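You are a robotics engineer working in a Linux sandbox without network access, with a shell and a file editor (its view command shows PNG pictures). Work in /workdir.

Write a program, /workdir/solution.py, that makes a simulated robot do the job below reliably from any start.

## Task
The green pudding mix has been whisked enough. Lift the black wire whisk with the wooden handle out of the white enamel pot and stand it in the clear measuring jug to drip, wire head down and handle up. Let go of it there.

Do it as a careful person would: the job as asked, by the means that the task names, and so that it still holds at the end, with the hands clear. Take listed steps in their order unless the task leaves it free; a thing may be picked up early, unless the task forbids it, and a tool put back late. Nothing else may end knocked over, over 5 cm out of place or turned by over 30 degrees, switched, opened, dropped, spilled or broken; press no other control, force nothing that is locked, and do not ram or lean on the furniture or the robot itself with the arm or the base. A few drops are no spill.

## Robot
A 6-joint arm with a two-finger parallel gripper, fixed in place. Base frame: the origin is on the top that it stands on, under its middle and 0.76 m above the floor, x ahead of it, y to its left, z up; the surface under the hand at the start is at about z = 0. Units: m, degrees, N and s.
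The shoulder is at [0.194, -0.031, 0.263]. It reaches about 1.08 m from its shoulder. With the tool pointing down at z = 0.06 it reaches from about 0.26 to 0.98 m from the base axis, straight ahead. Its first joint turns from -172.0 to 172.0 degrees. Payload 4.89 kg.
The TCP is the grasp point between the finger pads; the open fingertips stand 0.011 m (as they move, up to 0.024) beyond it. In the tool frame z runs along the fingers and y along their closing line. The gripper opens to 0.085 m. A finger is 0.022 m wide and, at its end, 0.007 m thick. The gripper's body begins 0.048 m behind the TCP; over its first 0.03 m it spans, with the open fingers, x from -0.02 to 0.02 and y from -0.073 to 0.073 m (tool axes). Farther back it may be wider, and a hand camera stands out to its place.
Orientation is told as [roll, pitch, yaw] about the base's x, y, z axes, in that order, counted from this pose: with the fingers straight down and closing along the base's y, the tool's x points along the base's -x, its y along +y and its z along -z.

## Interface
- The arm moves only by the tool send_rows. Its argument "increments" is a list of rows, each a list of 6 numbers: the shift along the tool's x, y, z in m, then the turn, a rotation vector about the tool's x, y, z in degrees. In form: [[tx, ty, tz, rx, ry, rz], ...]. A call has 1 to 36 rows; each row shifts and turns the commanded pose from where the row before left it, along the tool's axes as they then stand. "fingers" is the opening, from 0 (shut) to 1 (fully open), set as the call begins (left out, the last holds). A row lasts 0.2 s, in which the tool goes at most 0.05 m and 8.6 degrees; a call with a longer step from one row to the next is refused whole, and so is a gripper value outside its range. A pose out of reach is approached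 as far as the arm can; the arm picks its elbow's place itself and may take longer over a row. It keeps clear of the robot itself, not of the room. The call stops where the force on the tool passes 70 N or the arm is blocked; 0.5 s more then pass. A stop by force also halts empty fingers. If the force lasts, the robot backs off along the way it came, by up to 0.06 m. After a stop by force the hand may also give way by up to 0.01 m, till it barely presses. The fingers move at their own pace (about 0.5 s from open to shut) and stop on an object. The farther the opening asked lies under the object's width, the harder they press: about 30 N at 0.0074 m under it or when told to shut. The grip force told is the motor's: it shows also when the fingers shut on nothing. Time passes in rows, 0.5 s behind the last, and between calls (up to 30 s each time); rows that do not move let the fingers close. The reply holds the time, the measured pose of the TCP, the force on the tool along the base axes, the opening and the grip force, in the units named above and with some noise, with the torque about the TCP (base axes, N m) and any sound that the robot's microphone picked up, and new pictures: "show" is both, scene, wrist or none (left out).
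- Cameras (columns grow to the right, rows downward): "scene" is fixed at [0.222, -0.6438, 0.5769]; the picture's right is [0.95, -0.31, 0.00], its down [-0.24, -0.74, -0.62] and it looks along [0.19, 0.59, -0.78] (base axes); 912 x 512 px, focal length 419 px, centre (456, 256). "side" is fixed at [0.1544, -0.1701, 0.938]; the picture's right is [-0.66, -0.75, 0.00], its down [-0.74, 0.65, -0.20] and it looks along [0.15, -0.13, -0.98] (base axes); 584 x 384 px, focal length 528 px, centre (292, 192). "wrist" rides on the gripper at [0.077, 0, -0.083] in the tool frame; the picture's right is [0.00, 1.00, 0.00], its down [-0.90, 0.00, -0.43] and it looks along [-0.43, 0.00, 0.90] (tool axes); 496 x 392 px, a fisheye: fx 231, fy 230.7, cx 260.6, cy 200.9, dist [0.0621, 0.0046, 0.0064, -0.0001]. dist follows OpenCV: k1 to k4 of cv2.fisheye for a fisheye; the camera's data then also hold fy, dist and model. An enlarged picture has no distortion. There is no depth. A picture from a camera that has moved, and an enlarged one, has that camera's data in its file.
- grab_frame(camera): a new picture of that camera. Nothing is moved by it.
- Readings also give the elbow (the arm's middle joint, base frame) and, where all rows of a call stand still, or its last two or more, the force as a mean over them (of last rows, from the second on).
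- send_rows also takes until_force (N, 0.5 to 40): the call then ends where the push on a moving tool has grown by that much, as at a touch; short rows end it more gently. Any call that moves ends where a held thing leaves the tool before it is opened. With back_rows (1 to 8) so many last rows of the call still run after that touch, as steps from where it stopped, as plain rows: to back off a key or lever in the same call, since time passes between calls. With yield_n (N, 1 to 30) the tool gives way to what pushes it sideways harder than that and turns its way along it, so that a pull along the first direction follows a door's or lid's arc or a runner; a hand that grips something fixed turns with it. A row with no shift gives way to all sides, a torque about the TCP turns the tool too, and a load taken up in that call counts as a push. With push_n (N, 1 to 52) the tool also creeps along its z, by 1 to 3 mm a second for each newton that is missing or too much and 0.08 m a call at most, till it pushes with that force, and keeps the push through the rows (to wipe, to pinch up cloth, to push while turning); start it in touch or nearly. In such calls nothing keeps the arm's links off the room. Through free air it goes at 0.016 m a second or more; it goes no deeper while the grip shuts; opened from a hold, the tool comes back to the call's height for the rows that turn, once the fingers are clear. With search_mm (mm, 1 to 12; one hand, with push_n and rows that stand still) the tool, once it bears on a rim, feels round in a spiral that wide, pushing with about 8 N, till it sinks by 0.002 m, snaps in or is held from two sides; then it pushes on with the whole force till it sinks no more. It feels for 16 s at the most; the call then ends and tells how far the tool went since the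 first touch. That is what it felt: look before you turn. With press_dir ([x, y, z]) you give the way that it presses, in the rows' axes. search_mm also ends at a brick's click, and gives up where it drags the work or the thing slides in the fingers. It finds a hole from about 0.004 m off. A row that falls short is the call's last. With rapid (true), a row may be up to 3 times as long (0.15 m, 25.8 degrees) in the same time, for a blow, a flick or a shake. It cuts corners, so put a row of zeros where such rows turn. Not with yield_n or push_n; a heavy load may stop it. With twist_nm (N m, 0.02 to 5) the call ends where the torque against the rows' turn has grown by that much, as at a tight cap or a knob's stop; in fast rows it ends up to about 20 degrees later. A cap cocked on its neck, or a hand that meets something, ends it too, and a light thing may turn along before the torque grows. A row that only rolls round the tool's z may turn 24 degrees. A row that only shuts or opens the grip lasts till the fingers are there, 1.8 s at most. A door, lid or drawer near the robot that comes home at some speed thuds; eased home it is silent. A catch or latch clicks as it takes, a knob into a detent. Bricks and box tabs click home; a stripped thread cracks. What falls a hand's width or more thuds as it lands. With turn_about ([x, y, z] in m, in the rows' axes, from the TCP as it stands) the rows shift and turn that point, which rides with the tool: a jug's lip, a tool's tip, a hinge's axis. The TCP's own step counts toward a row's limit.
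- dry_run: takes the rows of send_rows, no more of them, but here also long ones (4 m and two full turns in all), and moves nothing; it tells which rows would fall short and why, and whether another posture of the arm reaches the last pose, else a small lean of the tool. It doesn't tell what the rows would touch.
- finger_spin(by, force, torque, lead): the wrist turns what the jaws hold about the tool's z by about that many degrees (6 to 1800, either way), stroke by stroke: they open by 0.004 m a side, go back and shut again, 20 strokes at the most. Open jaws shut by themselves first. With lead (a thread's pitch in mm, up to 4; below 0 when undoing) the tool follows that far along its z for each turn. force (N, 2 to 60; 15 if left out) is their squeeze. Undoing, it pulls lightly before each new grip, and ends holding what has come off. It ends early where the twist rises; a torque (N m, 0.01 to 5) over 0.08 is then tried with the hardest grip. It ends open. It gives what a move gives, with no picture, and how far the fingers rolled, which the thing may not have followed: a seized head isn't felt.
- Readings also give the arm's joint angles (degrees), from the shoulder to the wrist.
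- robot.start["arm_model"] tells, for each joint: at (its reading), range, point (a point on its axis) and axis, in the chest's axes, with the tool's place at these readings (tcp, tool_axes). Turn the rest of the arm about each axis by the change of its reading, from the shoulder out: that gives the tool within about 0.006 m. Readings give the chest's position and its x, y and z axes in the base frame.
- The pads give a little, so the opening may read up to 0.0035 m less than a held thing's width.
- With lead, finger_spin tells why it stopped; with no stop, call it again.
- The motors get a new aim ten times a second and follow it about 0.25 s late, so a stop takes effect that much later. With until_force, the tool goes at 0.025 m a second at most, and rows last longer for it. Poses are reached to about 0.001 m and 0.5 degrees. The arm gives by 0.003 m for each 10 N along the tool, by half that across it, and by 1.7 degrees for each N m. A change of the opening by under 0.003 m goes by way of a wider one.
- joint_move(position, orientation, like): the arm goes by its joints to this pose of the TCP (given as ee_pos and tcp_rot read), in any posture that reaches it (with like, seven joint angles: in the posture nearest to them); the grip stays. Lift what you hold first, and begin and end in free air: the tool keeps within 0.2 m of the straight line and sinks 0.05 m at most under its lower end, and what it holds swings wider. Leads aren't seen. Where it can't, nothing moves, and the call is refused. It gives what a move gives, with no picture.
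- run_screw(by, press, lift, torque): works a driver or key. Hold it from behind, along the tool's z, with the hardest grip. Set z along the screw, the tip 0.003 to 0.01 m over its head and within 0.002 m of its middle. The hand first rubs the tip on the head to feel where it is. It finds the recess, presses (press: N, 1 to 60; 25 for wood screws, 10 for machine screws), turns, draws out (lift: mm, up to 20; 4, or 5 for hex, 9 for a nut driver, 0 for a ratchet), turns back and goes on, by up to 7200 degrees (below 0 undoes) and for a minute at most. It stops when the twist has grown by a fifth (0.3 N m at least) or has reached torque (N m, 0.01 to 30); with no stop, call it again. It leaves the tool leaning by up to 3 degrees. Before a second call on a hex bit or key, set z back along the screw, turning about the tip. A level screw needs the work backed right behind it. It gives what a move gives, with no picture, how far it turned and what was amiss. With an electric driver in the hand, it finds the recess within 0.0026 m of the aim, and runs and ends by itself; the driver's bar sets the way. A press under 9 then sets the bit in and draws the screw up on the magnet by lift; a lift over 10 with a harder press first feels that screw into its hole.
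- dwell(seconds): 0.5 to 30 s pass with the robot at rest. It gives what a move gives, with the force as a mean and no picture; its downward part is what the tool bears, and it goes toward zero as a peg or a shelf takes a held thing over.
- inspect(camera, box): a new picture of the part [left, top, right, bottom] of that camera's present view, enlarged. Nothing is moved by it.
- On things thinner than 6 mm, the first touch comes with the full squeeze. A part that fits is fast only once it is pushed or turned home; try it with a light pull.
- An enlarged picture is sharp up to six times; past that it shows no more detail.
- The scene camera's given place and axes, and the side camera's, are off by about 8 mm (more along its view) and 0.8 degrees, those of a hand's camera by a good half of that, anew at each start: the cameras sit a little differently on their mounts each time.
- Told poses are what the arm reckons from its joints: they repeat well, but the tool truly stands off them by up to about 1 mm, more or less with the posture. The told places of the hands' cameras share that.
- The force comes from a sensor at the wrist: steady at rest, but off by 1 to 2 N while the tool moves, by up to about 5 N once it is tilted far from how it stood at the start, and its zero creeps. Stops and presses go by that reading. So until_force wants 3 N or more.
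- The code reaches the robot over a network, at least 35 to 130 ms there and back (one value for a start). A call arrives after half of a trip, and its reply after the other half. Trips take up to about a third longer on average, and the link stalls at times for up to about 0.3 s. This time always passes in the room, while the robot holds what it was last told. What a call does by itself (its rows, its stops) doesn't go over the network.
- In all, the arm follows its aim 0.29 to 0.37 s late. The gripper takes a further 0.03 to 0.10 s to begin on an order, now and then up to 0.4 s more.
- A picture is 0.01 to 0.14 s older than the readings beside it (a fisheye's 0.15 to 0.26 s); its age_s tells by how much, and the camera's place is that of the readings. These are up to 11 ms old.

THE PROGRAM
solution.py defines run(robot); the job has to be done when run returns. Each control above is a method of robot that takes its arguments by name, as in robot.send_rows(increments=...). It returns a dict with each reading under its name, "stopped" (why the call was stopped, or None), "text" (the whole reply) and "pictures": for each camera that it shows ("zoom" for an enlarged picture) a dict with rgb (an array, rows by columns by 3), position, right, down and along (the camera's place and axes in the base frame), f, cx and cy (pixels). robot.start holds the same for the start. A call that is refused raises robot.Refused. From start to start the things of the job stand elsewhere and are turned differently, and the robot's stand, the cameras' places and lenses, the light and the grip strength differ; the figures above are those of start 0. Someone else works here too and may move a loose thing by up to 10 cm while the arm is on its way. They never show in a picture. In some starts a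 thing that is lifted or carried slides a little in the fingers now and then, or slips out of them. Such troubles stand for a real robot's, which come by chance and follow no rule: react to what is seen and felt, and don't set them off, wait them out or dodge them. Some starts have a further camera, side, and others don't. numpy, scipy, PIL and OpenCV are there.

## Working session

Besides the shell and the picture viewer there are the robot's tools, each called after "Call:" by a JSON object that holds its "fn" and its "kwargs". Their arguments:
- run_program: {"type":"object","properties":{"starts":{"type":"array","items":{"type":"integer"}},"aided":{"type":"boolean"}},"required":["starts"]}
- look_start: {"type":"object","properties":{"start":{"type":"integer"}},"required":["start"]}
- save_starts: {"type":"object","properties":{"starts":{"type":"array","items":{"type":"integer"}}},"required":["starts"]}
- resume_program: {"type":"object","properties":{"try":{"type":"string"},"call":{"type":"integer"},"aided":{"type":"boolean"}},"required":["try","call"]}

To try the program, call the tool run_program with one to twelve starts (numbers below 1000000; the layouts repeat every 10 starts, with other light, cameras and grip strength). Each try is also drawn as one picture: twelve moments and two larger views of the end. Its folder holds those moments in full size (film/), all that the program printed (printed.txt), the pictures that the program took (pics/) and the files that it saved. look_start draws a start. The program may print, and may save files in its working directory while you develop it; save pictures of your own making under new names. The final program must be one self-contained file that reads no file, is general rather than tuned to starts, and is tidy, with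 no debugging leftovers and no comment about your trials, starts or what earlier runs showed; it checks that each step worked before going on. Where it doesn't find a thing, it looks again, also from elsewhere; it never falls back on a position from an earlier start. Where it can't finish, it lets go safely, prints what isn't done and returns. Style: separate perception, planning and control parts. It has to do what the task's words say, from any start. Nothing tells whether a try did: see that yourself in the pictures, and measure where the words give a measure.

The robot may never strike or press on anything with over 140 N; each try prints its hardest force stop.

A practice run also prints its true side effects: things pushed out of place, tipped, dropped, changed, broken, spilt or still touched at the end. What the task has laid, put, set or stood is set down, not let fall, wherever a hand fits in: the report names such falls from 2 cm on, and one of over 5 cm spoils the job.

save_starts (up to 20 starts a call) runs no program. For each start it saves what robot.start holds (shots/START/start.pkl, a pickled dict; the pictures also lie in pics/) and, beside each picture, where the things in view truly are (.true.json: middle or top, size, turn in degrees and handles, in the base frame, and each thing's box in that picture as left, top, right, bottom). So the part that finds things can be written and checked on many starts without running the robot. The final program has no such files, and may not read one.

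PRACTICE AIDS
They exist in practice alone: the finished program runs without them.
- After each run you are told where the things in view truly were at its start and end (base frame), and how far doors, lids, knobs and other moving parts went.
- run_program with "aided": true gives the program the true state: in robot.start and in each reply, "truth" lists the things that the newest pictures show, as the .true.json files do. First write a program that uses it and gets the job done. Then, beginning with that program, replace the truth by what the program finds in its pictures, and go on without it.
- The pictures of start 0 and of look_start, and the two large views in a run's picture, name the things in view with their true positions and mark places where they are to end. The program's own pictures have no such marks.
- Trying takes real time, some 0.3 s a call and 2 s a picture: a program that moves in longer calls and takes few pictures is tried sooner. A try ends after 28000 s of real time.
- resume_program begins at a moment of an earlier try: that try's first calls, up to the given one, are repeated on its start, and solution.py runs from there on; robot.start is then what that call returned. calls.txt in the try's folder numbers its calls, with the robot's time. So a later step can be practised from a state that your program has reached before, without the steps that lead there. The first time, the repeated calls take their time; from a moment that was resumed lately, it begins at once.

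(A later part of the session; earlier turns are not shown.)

View /workdir/m_scene0.png

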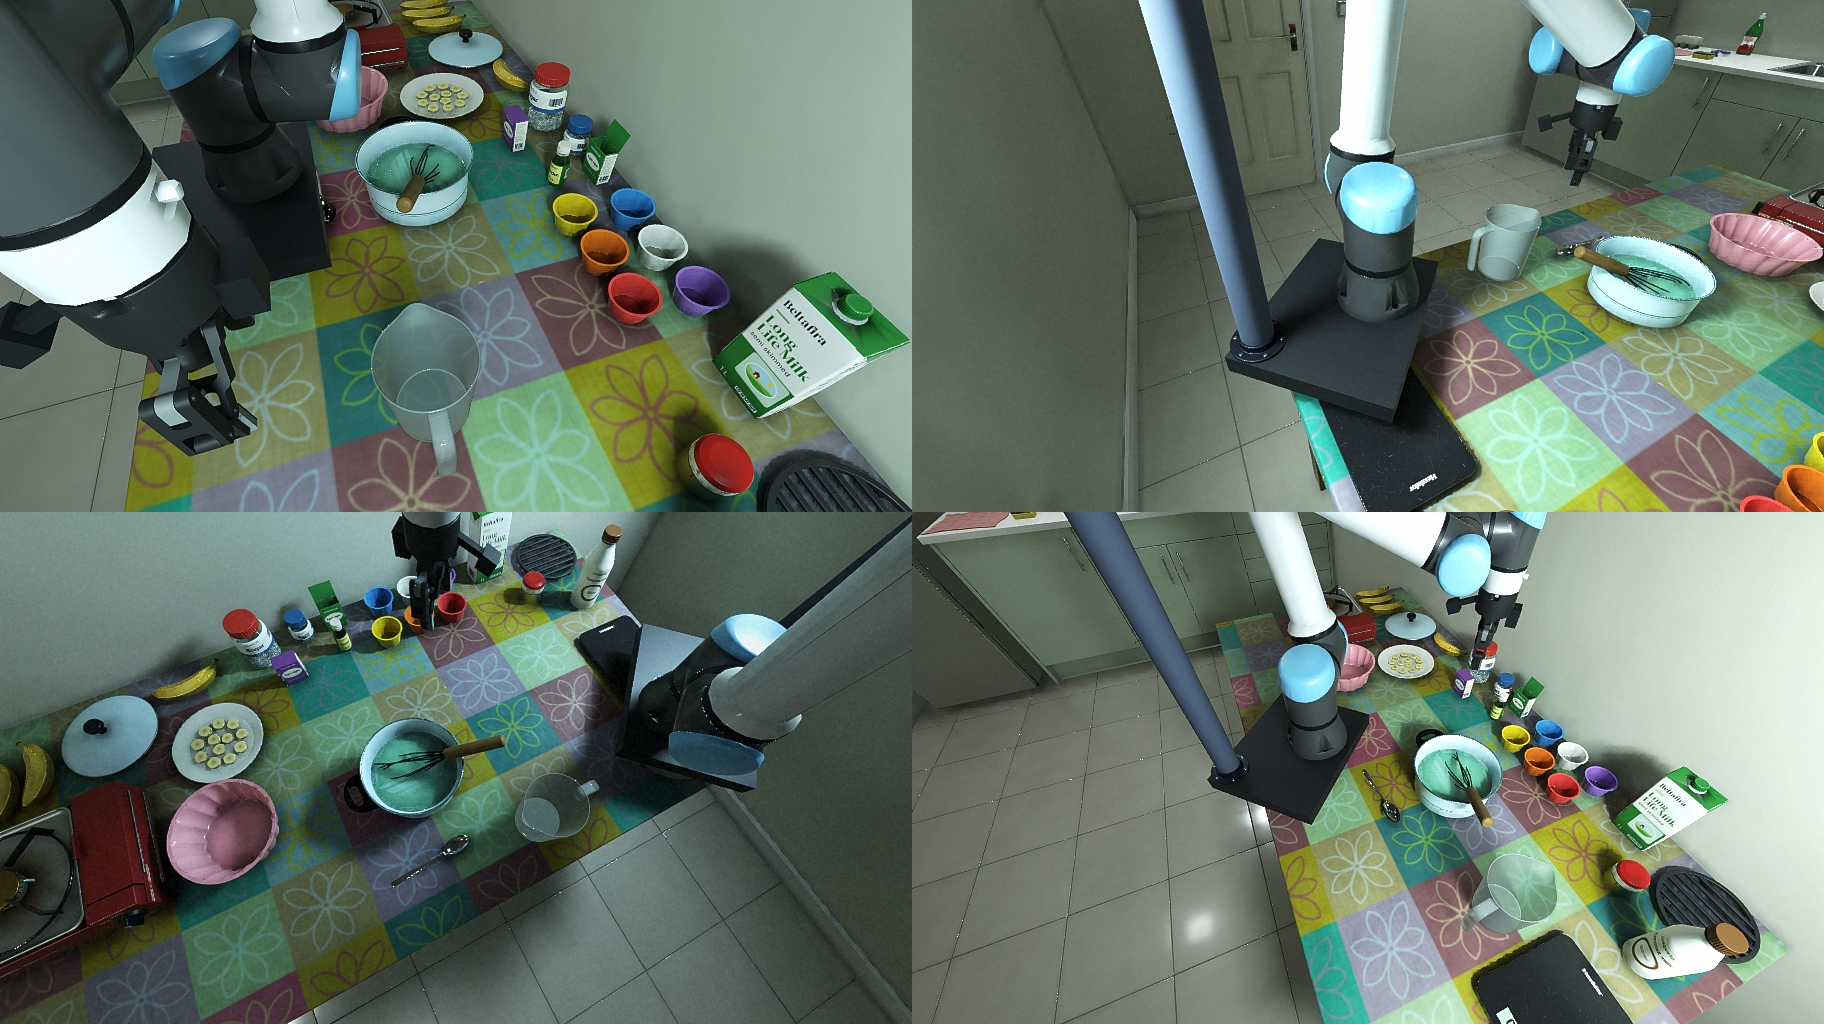

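View /workdir/m_scene1.png

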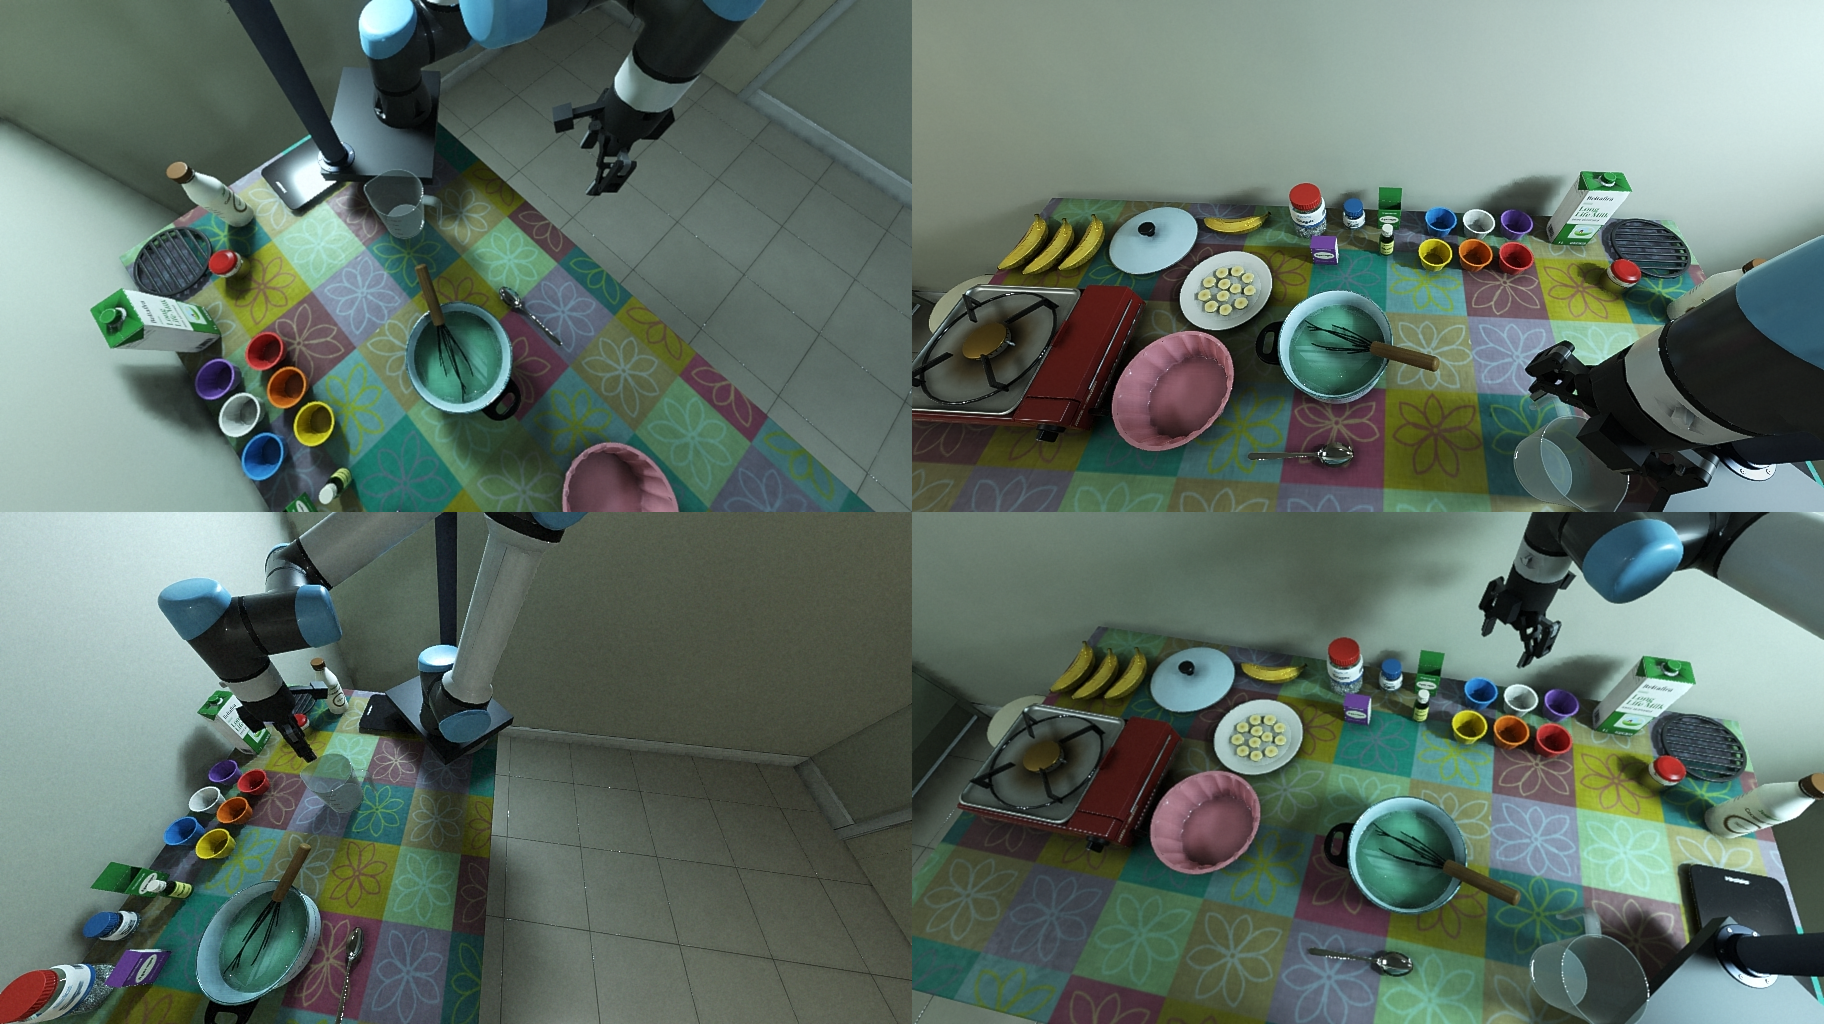

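View /workdir/m_scene2.png

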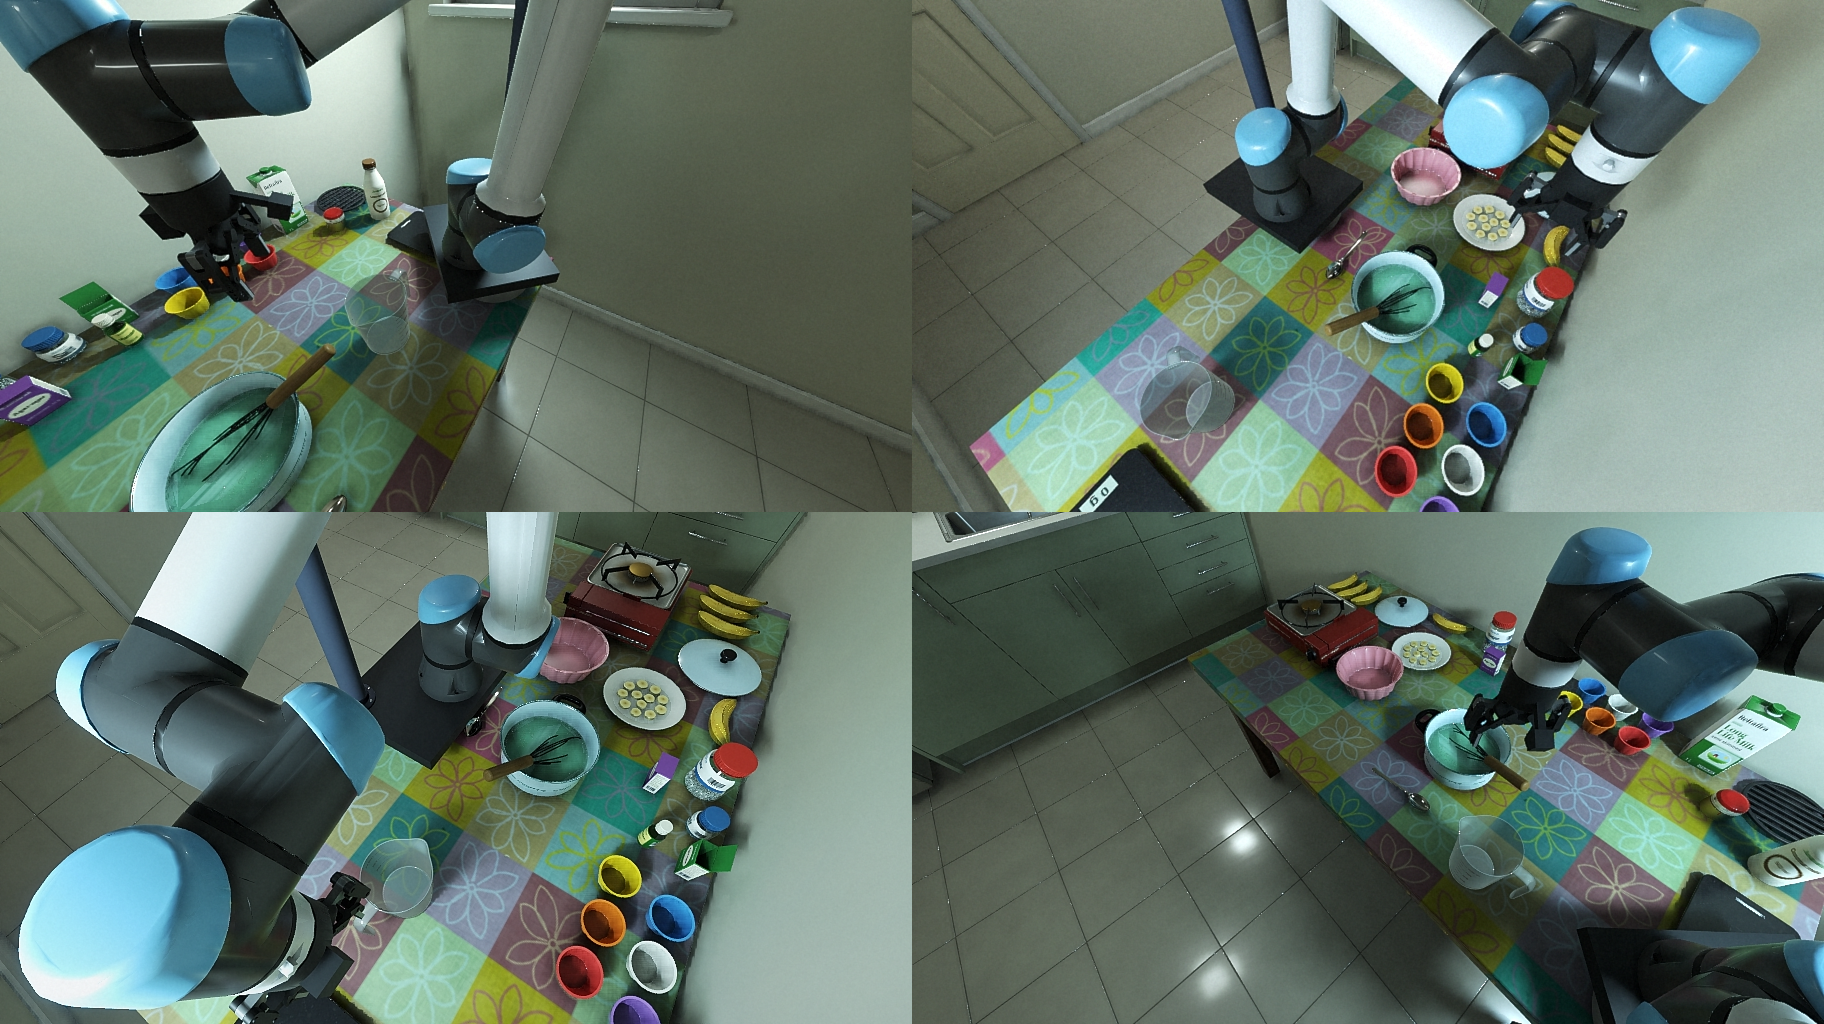

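```bash
cd /workdir; python3 - <<'E'
import cv2,numpy as np,pickle
ims=[]
for s in range(20):
    d=pickle.load(open(f'shots/{s}/start.pkl','rb'))
    p=d['pictures']['side'];print(s,p['position'],p['along'],p['f'],p['rgb'].shape, d['pictures']['wrist']['f'],d['pictures']['wrist']['cx'],d['pictures']['wrist']['cy'],d['pictures']['wrist']['dist'],d['pictures']['wrist']['rgb'].shape)
ims=[cv2.resize(cv2.imread(f'/workdir/shots/{s}/pics/000_side.png'),(584,384)) for s in range(1,10)]
cv2.imwrite('m_side.png',np.vstack([np.hstack(ims[i*3:i*3+3]) for i in range(3)]))
ims=[cv2.resize(cv2.imread(f'/workdir/shots/{s}/pics/000_wrist.png'),(496,392)) for s in range(0,12)]
cv2.imwrite('m_wrist.png',np.vstack([np.hstack(ims[i*4:i*4+4]) for i in range(3)]))
E
```

```text
0 [ 0.1544 -0.1701  0.938 ] [ 0.151  -0.1321 -0.9797] 527.5 (384, 584, 3) 231.0 260.6 200.9 [ 0.0621  0.0046  0.0064 -0.0001] (392, 496, 3)
1 [0.315  0.1422 1.3015] [-0.0099  0.1159 -0.9932] 527.5 (384, 584, 3) 231.0 260.6 200.9 [ 0.0621  0.0046  0.0064 -0.0001] (392, 496, 3)
2 [0.183  0.3773 0.9277] [ 0.3215 -0.1735 -0.9309] 527.5 (384, 584, 3) 231.0 260.6 200.9 [ 0.0621  0.0046  0.0064 -0.0001] (392, 496, 3)
3 [ 0.4881 -0.0881  0.9232] [-0.0673  0.1078 -0.9919] 386.6 (384, 584, 3) 231.0 260.6 200.9 [ 0.0621  0.0046  0.0064 -0.0001] (392, 496, 3)
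4 [-0.0191 -0.7366  1.2508] [ 0.1706  0.3287 -0.9289] 527.5 (384, 584, 3) 231.0 260.6 200.9 [ 0.0621  0.0046  0.0064 -0.0001] (392, 496, 3)
5 [-0.0964 -0.4948  0.9869] [ 0.2823  0.0985 -0.9543] 527.5 (384, 584, 3) 231.0 260.6 200.9 [ 0.0621  0.0046  0.0064 -0.0001] (392, 496, 3)
6 [0.6783 0.3818 0.925 ] [-0.2151 -0.2967 -0.9304] 360.6 (384, 584, 3) 231.0 260.6 200.9 [ 0.0621  0.0046  0.0064 -0.0001] (392, 496, 3)
7 [ 0.3023 -0.521   1.0268] [-0.1592 -0.0271 -0.9869] 445.6 (384, 584, 3) 231.0 260.6 200.9 [ 0.0621  0.0046  0.0064 -0.0001] (392, 496, 3)
8 [0.0543 0.1817 0.8999] [ 0.4031  0.0854 -0.9112] 527.5 (384, 584, 3) 231.0 260.6 200.9 [ 0.0621  0.0046  0.0064 -0.0001] (392, 496, 3)
9 [0.381 0.391 1.031] [-0.1071 -0.1801 -0.9778] 527.5 (384, 584, 3) 231.0 260.6 200.9 [ 0.0621  0.0046  0.0064 -0.0001] (392, 496, 3)
10 [ 0.3966 -0.0192  1.2692] [-0.1833 -0.1928 -0.964 ] 527.5 (384, 584, 3) 231.0 260.6 200.9 [ 0.0621  0.0046  0.0064 -0.0001] (392, 496, 3)
11 [0.5193 0.4107 0.9215] [-0.1951 -0.2174 -0.9564] 411.2 (384, 584, 3) 231.0 260.6 200.9 [ 0.0621  0.0046  0.0064 -0.0001] (392, 496, 3)
12 [0.294  0.4417 0.9476] [ 0.2096 -0.3061 -0.9286] 471.6 (384, 584, 3) 231.0 260.6 200.9 [ 0.0621  0.0046  0.0064 -0.0001] (392, 496, 3)
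13 [0.4749 0.114  0.8845] [-0.1085 -0.2823 -0.9532] 527.5 (384, 584, 3) 231.0 260.6 200.9 [ 0.0621  0.0046  0.0064 -0.0001] (392, 496, 3)
14 [ 0.197  -0.6127  0.9514] [ 0.0605  0.3324 -0.9412] 468.0 (384, 584, 3) 231.0 260.6 200.9 [ 0.0621  0.0046  0.0064 -0.0001] (392, 496, 3)
15 [ 0.4747 -0.1382  1.2847] [-0.2764 -0.2707 -0.9221] 527.5 (384, 584, 3) 231.0 260.6 200.9 [ 0.0621  0.0046  0.0064 -0.0001] (392, 496, 3)
16 [0.543  0.2993 0.9558] [-0.0649 -0.2059 -0.9764] 388.2 (384, 584, 3) 231.0 260.6 200.9 [ 0.0621  0.0046  0.0064 -0.0001] (392, 496, 3)
17 [ 0.2065 -0.5435  1.0685] [-0.1304  0.0559 -0.9899] 422.4 (384, 584, 3) 231.0 260.6 200.9 [ 0.0621  0.0046  0.0064 -0.0001] (392, 496, 3)
18 [0.1572 0.1497 0.9364] [ 0.2849  0.1093 -0.9523] 527.5 (384, 584, 3) 231.0 260.6 200.9 [ 0.0621  0.0046  0.0064 -0.0001] (392, 496, 3)
19 [-0.1431  0.3578  1.206 ] [ 0.3313 -0.0851 -0.9397] 527.5 (384, 584, 3) 231.0 260.6 200.9 [ 0.0621  0.0046  0.0064 -0.0001] (392, 496, 3)
```

View /workdir/m_side.png

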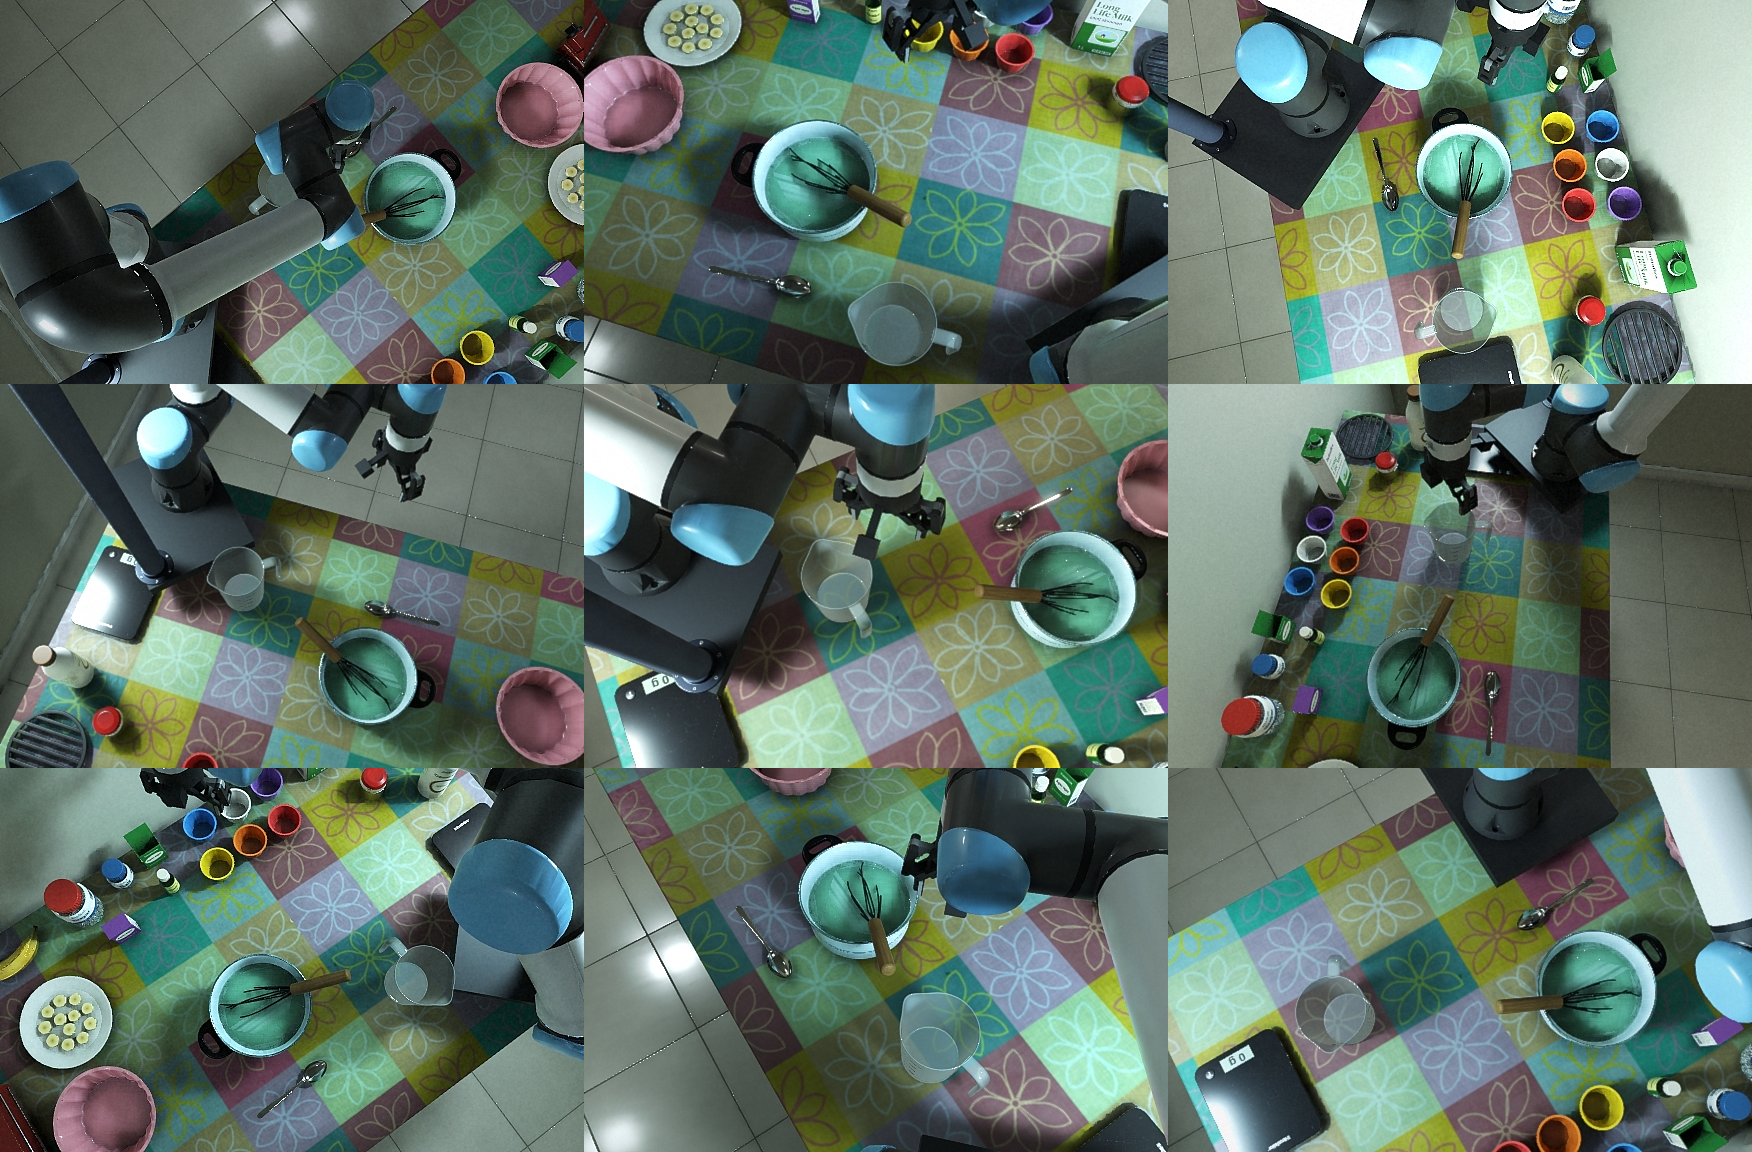

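View /workdir/m_wrist.png

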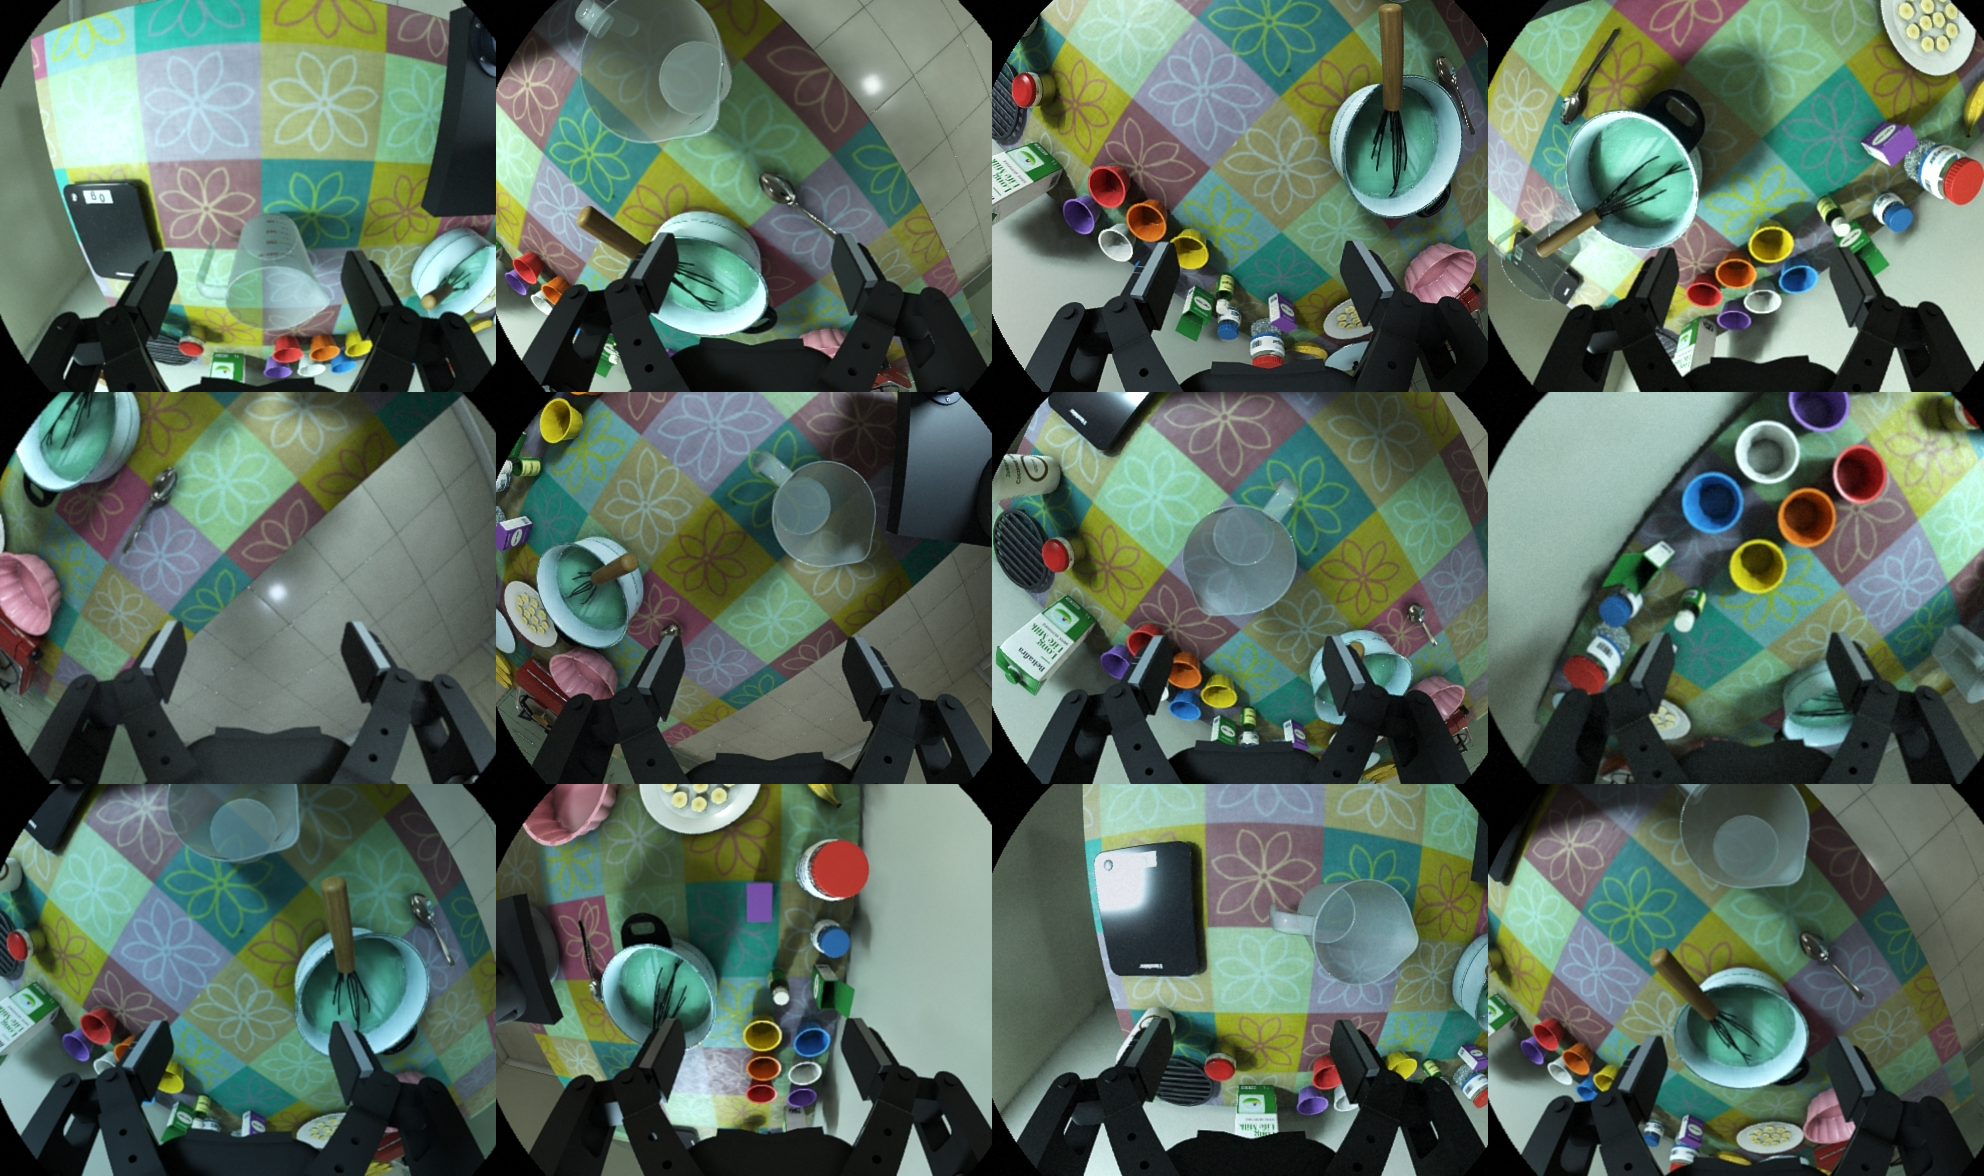

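```bash
mkdir -p /workdir/dev; cd /workdir; cat > dev/geo.py <<'E'
import numpy as np,pickle,cv2,json,glob
def load(s): return pickle.load(open(f'/workdir/shots/{s}/start.pkl','rb'))
def truth(s):
    th={}
    for f in glob.glob(f'/workdir/shots/{s}/pics/*.true.json'):
        for t in json.load(open(f))['things']: th[t['name']]=t
    return th
def ray(p,u,v):
    d=np.array(p['right'])*(u-p['cx'])/p['f']+np.array(p['down'])*(v-p['cy'])/p['f']+np.array(p['along'])
    return d/np.linalg.norm(d)
def hit(p,u,v,z):
    d=ray(p,u,v);o=np.array(p['position']);return o+d*(z-o[2])/d[2]
def tri(obs):
    A=np.zeros((3,3));b=np.zeros(3)
    for p,u,v in obs:
        d=ray(p,u,v);M=np.eye(3)-np.outer(d,d);A+=M;b+=M@np.array(p['position'])
    return np.linalg.solve(A,b)
E
python3 - <<'E'
import sys;sys.path.insert(0,'dev')
from geo import *
np.set_printoptions(precision=3,suppress=True)
p=load(1)['pictures']['scene']
for u,v in [(1320-912,239),(1437-912,262),(1395-912,410),(1225-912,357),(1257-912,345)]: print(hit(p,u,v,0.1))
p=load(3)['pictures']['scene']
for u,v in [(1369-912,711-512),(1312-912,818-512),(1207-912,775-512),(1228-912,768-512)]: print(hit(p,u,v,0.1))
p=load(4)['pictures']['scene']
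for u,v in [(342,68),(440,71),(433,176),(322,174),(338,157)]: print(hit(p,u,v,0.1))
p=load(9)['pictures']['scene']
for u,v in [(1203-912,183),(1300-912,245),(1362-912,182)]: print(hit(p,u,v,0.1))
for s in range(20):
    m=load(s)['arm_model']; print(s,m['range'] if s<2 else '', np.round(np.linalg.norm(np.diff(np.array(m['point']+[m['tcp']]),axis=0),axis=1),4))
E
```

```text
[-0.114  0.15   0.1  ]
[0.152 0.15  0.1  ]
[ 0.158 -0.202  0.1  ]
[-0.117 -0.2    0.1  ]
[-0.083 -0.163  0.1  ]
[0.136 0.155 0.1  ]
[ 0.149 -0.211  0.1  ]
[-0.141 -0.202  0.1  ]
[-0.107 -0.165  0.1  ]
[-0.128  0.134  0.1  ]
[0.149 0.132 0.1  ]
[ 0.15  -0.214  0.1  ]
[-0.121 -0.218  0.1  ]
[-0.09  -0.167  0.1  ]
[ 0.155 -0.229  0.1  ]
[0.153 0.123 0.1  ]
[-0.101  0.123  0.1  ]
0 [[-170.0, 170.0], [-95.0, 112.0], [0.0, 0.0], [2.0, 164.0], [-66.0, 273.0], [-170.0, 170.0], [-175.0, 175.0]] [0.138 0.    0.445 0.392 0.127 0.141 0.142]
1 [[-170.0, 170.0], [-95.0, 112.0], [0.0, 0.0], [2.0, 164.0], [-66.0, 273.0], [-170.0, 170.0], [-175.0, 175.0]] [0.138 0.    0.445 0.392 0.127 0.141 0.142]
2  [0.138 0.    0.445 0.392 0.127 0.141 0.142]
3  [0.138 0.    0.445 0.392 0.127 0.141 0.142]
4  [0.138 0.    0.445 0.392 0.127 0.141 0.142]
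5  [0.138 0.    0.445 0.392 0.127 0.141 0.142]
6  [0.138 0.    0.445 0.392 0.127 0.141 0.142]
7  [0.138 0.    0.445 0.392 0.127 0.141 0.142]
8  [0.138 0.    0.445 0.392 0.127 0.141 0.142]
9  [0.138 0.    0.445 0.392 0.127 0.141 0.142]
10  [0.138 0.    0.445 0.392 0.127 0.141 0.142]
11  [0.138 0.    0.445 0.392 0.127 0.141 0.142]
12  [0.138 0.    0.445 0.392 0.127 0.141 0.142]
13  [0.138 0.    0.445 0.392 0.127 0.141 0.142]
14  [0.138 0.    0.445 0.392 0.127 0.141 0.142]
15  [0.138 0.    0.445 0.392 0.127 0.141 0.142]
16  [0.138 0.    0.445 0.392 0.127 0.141 0.142]
17  [0.138 0.    0.445 0.392 0.127 0.141 0.142]
18  [0.138 0.    0.445 0.392 0.127 0.141 0.142]
19  [0.138 0.    0.445 0.392 0.127 0.141 0.142]
```

```bash
cd /workdir; cat > dev/core0.py <<'E'
import pickle
import numpy as np
import cv2
from scipy.spatial.transform import Rotation as Rot

UP = np.array([0.0, 0.0, 1.0])
TOOL_DOWN = np.diag([-1.0, 1.0, -1.0])

def unit(v):
    v = np.asarray(v, float)
    return v / np.linalg.norm(v, axis=-1, keepdims=True)

def turn(axis, deg):
    return Rot.from_rotvec(unit(axis) * np.radians(deg)).as_matrix()

def heading(deg):
    return np.array([np.cos(np.radians(deg)), np.sin(np.radians(deg)), 0.0])

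def wrap(a):
    return (a + 180.0) % 360.0 - 180.0

class Arm:
    AXIS = np.array([0.06, 0, 0]); SH = 0.263; L1 = 0.425; L2 = 0.392; SIDE = 0.134; W2 = 0.1; TOOL = 0.2421
    LO = np.array([-170, -95, 2, -66, -170, -175.]); HI = np.array([170, 112, 164, 273, 170, 175.])
    def fk(self, q):
        a = np.radians(q)
        er = np.array([np.cos(a[0]), np.sin(a[0]), 0]); et = np.array([-er[1], er[0], 0])
        d = lambda x: er * np.sin(x) + UP * np.cos(x)
        sh = self.AXIS + UP * self.SH
        el = sh + self.L1 * d(a[1]); w1 = el + self.L2 * d(a[1] + a[2])
        pitch = a[1] + a[2] - a[3]
        out = d(pitch + np.pi / 2)
        w = w1 + self.SIDE * et + self.W2 * out
        R = turn(UP, q[0]) @ turn([0, 1, 0], np.degrees(pitch)) @ turn([-1, 0, 0], q[4] - 90) @ turn(-UP, q[5]) @ TOOL_DOWN
        return w + self.TOOL * R[:, 2], R
    def ik(self, p, R):
        w = p - self.TOOL * R[:, 2] - self.AXIS
        rho = np.hypot(w[0], w[1])
        if rho < self.SIDE + 0.01: return None
        q1 = np.arctan2(w[1], w[0]) - np.arcsin(self.SIDE / rho)
        er = np.array([np.cos(q1), np.sin(q1), 0]); et = np.array([-er[1], er[0], 0])
        out = -unit(np.cross(et, R[:, 2]))
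        pitch = np.arctan2(-out[2], out @ er)
        w1 = w - self.W2 * out
        r, z = w1 @ er, w1[2] - self.SH
        c = (r * r + z * z - self.L1**2 - self.L2**2) / (2 * self.L1 * self.L2)
        if abs(c) > 1: return None
        q3 = np.arccos(c)
        q2 = np.arctan2(r, z) - np.arctan2(self.L2 * np.sin(q3), self.L1 + self.L2 * c)
        q5 = np.degrees(np.arccos(np.clip(R[:, 2] @ et, -1, 1)))
        q5 = 180 - q5 if SGN else q5
        B = turn(UP, np.degrees(q1)) @ turn([0, 1, 0], np.degrees(pitch)) @ turn([-1, 0, 0], q5 - 90)
        M = B.T @ R @ TOOL_DOWN
        q6 = -np.degrees(np.arctan2(M[1, 0], M[0, 0]))
        return np.array([wrap(np.degrees(q1)), np.degrees(q2), np.degrees(q3), np.degrees(q2 + q3 - pitch), q5, q6])
SGN = False
E
python3 - <<'E'
import sys;sys.path.insert(0,'dev')
from geo import *
from core0 import *
np.set_printoptions(precision=4,suppress=True)
A=Arm()
m=load(0)['arm_model']
def poe(q7):
    R=np.eye(3);t=np.zeros(3)
    for a,pt,ax,q in zip(m['at'],m['point'],m['axis'],q7):
        if np.linalg.norm(ax)<.5: continue
        r=turn(ax,q-a);pt=np.array(pt)
        t=t+R@(pt-r@pt);R=R@r
    return R@np.array(m['tcp'])+t+[0,0,.263],R@np.array(m['tool_axes']).T
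for q in ([-103.1,-1.44,119.95,118.49,89.96,-103.08],[20,10,100,80,60,30],[-50,30,70,150,130,-100]):
    p,R=poe([q[0],q[1],0]+q[2:]);p2,R2=A.fk(np.array(q,float))
    print(p,p2,np.abs(R-R2).max(),A.ik(p,R))
E
```

```text
[ 0.0924 -0.4528  0.2587] [ 0.0924 -0.4528  0.2586] 5.088139139438914e-05 [-103.0991   -1.4482  119.9449  118.4752   89.958  -103.0762]
[0.3711 0.3846 0.316 ] [0.3711 0.3847 0.3159] 7.60290373278405e-05 [ 19.9976   9.9882 100.0003  79.9872  59.9979  30.0013]
[ 0.5608 -0.6304  0.5204] [ 0.5608 -0.6305  0.5204] 2.653898843923974e-05 [-49.9974  29.995   70.0022 149.9934 130.0018 -99.9965]
```

```bash
cd /workdir; cat > dev/explore1.py <<'E'

class Hand:
    def __init__(self, robot):
        self.robot = robot; self.arm = Arm(); self.last = robot.start; self.n = 0
        self.truth = {}
        self.note(robot.start)
    def note(self, r):
        if 'ee_pos' in r: self.last = r
        for t in r.get('truth', []) or []:
            self.truth[t['name']] = t
        return r
    @property
    def pose(self):
        return np.array(self.last['ee_pos']), Rot.from_euler('xyz', self.last['tcp_rot'], degrees=True).as_matrix() @ TOOL_DOWN
    @property
    def q(self):
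        return np.delete(np.array(self.last['joint angles']), 2)
    def follow(self, poses, **kw):
        r = None
        for i in range(0, len(poses), 36):
            p, R = self.pose
            rows = []
            for p2, R2 in poses[i:i + 36]:
                rows.append([*(R.T @ (p2 - p)), *np.degrees(Rot.from_matrix(R.T @ R2).as_rotvec())])
                p, R = p2, R2
            r = self.note(self.robot.send_rows(increments=[[float(x) for x in w] for w in rows], **kw))
            print('move', np.round(p, 4), r['ee_pos'], np.round(np.degrees(Rot.from_matrix(R.T @ self.pose[1]).magnitude()), 2), r['stopped'], r['wrist_force'], r['moment'], r['finger_gap'], r['joint angles'])
            if r['stopped']: print(r['text']); break
        return r
    def line(self, p2, R2=None, step=0.03, deg=6, about=None, **kw):
        p, R = self.pose
        R2 = R if R2 is None else R2
        w = Rot.from_matrix(R.T @ R2).as_rotvec()
        n = int(max(np.linalg.norm(p2 - p) / step, np.degrees(np.linalg.norm(w)) / deg)) + 1
        a = np.zeros(3) if about is None else about
        out = []
        for t in np.arange(1, n + 1) / n:
            Rt = R @ Rot.from_rotvec(w * t).as_matrix()
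            out.append(((p + R @ a) * (1 - t) + (p2 + R2 @ a) * t - Rt @ a, Rt))
        return self.follow(out, **kw)
    def joints(self, p2, R2, step=0.04, deg=7, **kw):
        q0 = self.arm.ik(*self.pose); q1 = self.arm.ik(p2, R2)
        print('joints', np.round(q0), np.round(q1))
        P = [self.arm.fk(q0 + (q1 - q0) * t) for t in np.linspace(0, 1, 201)]
        d = [max(np.linalg.norm(b[0] - a[0]) / step, np.degrees(Rot.from_matrix(a[1].T @ b[1]).magnitude()) / deg) for a, b in zip(P, P[1:])]
        s = np.r_[0, np.cumsum(d)]; n = int(s[-1]) + 1
        ts = np.interp(np.arange(1, n + 1) / n * s[-1], s, np.linspace(0, 1, 201))
        return self.follow([self.arm.fk(q0 + (q1 - q0) * t) for t in ts], **kw)
    def snap(self, tag, cams=('wrist',), box=None):
        for c in cams:
            r = self.note(self.robot.grab_frame(camera=c) if box is None else self.robot.inspect(camera=c, box=box))
            pickle.dump(dict(r, known=dict(self.truth), pose=self.pose), open(f'{self.n:02d}_{tag}_{c}.pkl', 'wb')); self.n += 1
        print(tag, self.truth.get('whisk'))

def frame(z, x):
    z = unit(z); x = unit(x - z * (x @ z))
    return np.column_stack([x, np.cross(z, x), z])

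def run(robot):
    h = Hand(robot)
    print(robot.start['truth'])
    w = h.truth['whisk']; jug = np.array(h.truth['jug']['top'])
    hd = heading(w['yaw']); u = hd * np.cos(np.radians(w['tilt'])) + UP * np.sin(np.radians(w['tilt']))
    c = np.array(w['centre']); g = c + u * 0.11
    p, R = h.pose
    h.line(np.array([p[0], p[1], 0.34]))
    zt = -(UP * np.cos(np.radians(30)) + hd * np.sin(np.radians(30)))
    Rg = frame(zt, -u)
    Rd = frame(-UP, -hd)
    h.joints(jug + UP * 0.32, Rd); h.snap('jug')
    h.snap('jugzoom', box=[100, 50, 400, 300])
    h.joints(g + UP * 0.18, Rd); h.snap('above')
    h.line(g - zt * 0.1, Rg); h.snap('pre')
    h.snap('prezoom', box=[100, 50, 400, 300])
    h.line(g, Rg, step=0.015); h.snap('at')
    r = h.note(robot.send_rows(increments=[[0] * 6] * 4, fingers=0)); print(r['text'])
    h.snap('held', ('wrist', 'scene'))
    h.line(g + UP * 0.12, step=0.015); h.snap('lifted', ('wrist', 'scene'))
    print(h.note(robot.dwell(seconds=1))['text'])
    ut = Rg.T @ u
    Rv = turn(np.cross(u, UP), 65) @ Rg
    tip = c - u * 0.153
    h.line(np.array([tip[0] + hd[0] * 0.06, tip[1] + hd[1] * 0.06, 0.44]), Rv); h.snap('upright', ('wrist', 'scene'))
    print(h.note(robot.dwell(seconds=1))['text'])
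    h.joints(np.array([jug[0], jug[1], 0.44]), Rv, step=0.03); h.snap('overjug', ('wrist', 'scene'))
    h.line(np.array([jug[0], jug[1], 0.29]), Rv, step=0.02); h.snap('injug', ('wrist', 'scene'))
    r = h.line(np.array([jug[0], jug[1], 0.25]), Rv, step=0.003, until_force=3); h.snap('touch', ('wrist', 'scene'))
    print(h.note(robot.dwell(seconds=1))['text'])
    p, R = h.pose
    h.line(p + UP * 0.003)
    p, R = h.pose
    a = -ut * 0.232
    Rl = turn(np.cross(UP, hd), 18) @ Rv
    h.line(p + R @ a - Rl @ a, Rl, step=0.01, deg=2, about=a); h.snap('lean', ('wrist', 'scene'))
    print(h.note(robot.dwell(seconds=1))['text'])
    r = h.note(robot.send_rows(increments=[[0] * 6] * 4, fingers=0.45)); print(r['text'])
    h.snap('open', ('wrist', 'scene'))
    r = h.note(robot.send_rows(increments=[[0] * 6] * 4, fingers=1))
    p, R = h.pose
    h.line(p - R[:, 2] * 0.12, step=0.015); h.snap('end', ('wrist', 'scene'))
E
cat dev/core0.py dev/explore1.py > solution.py
```

```text
(no output)
```

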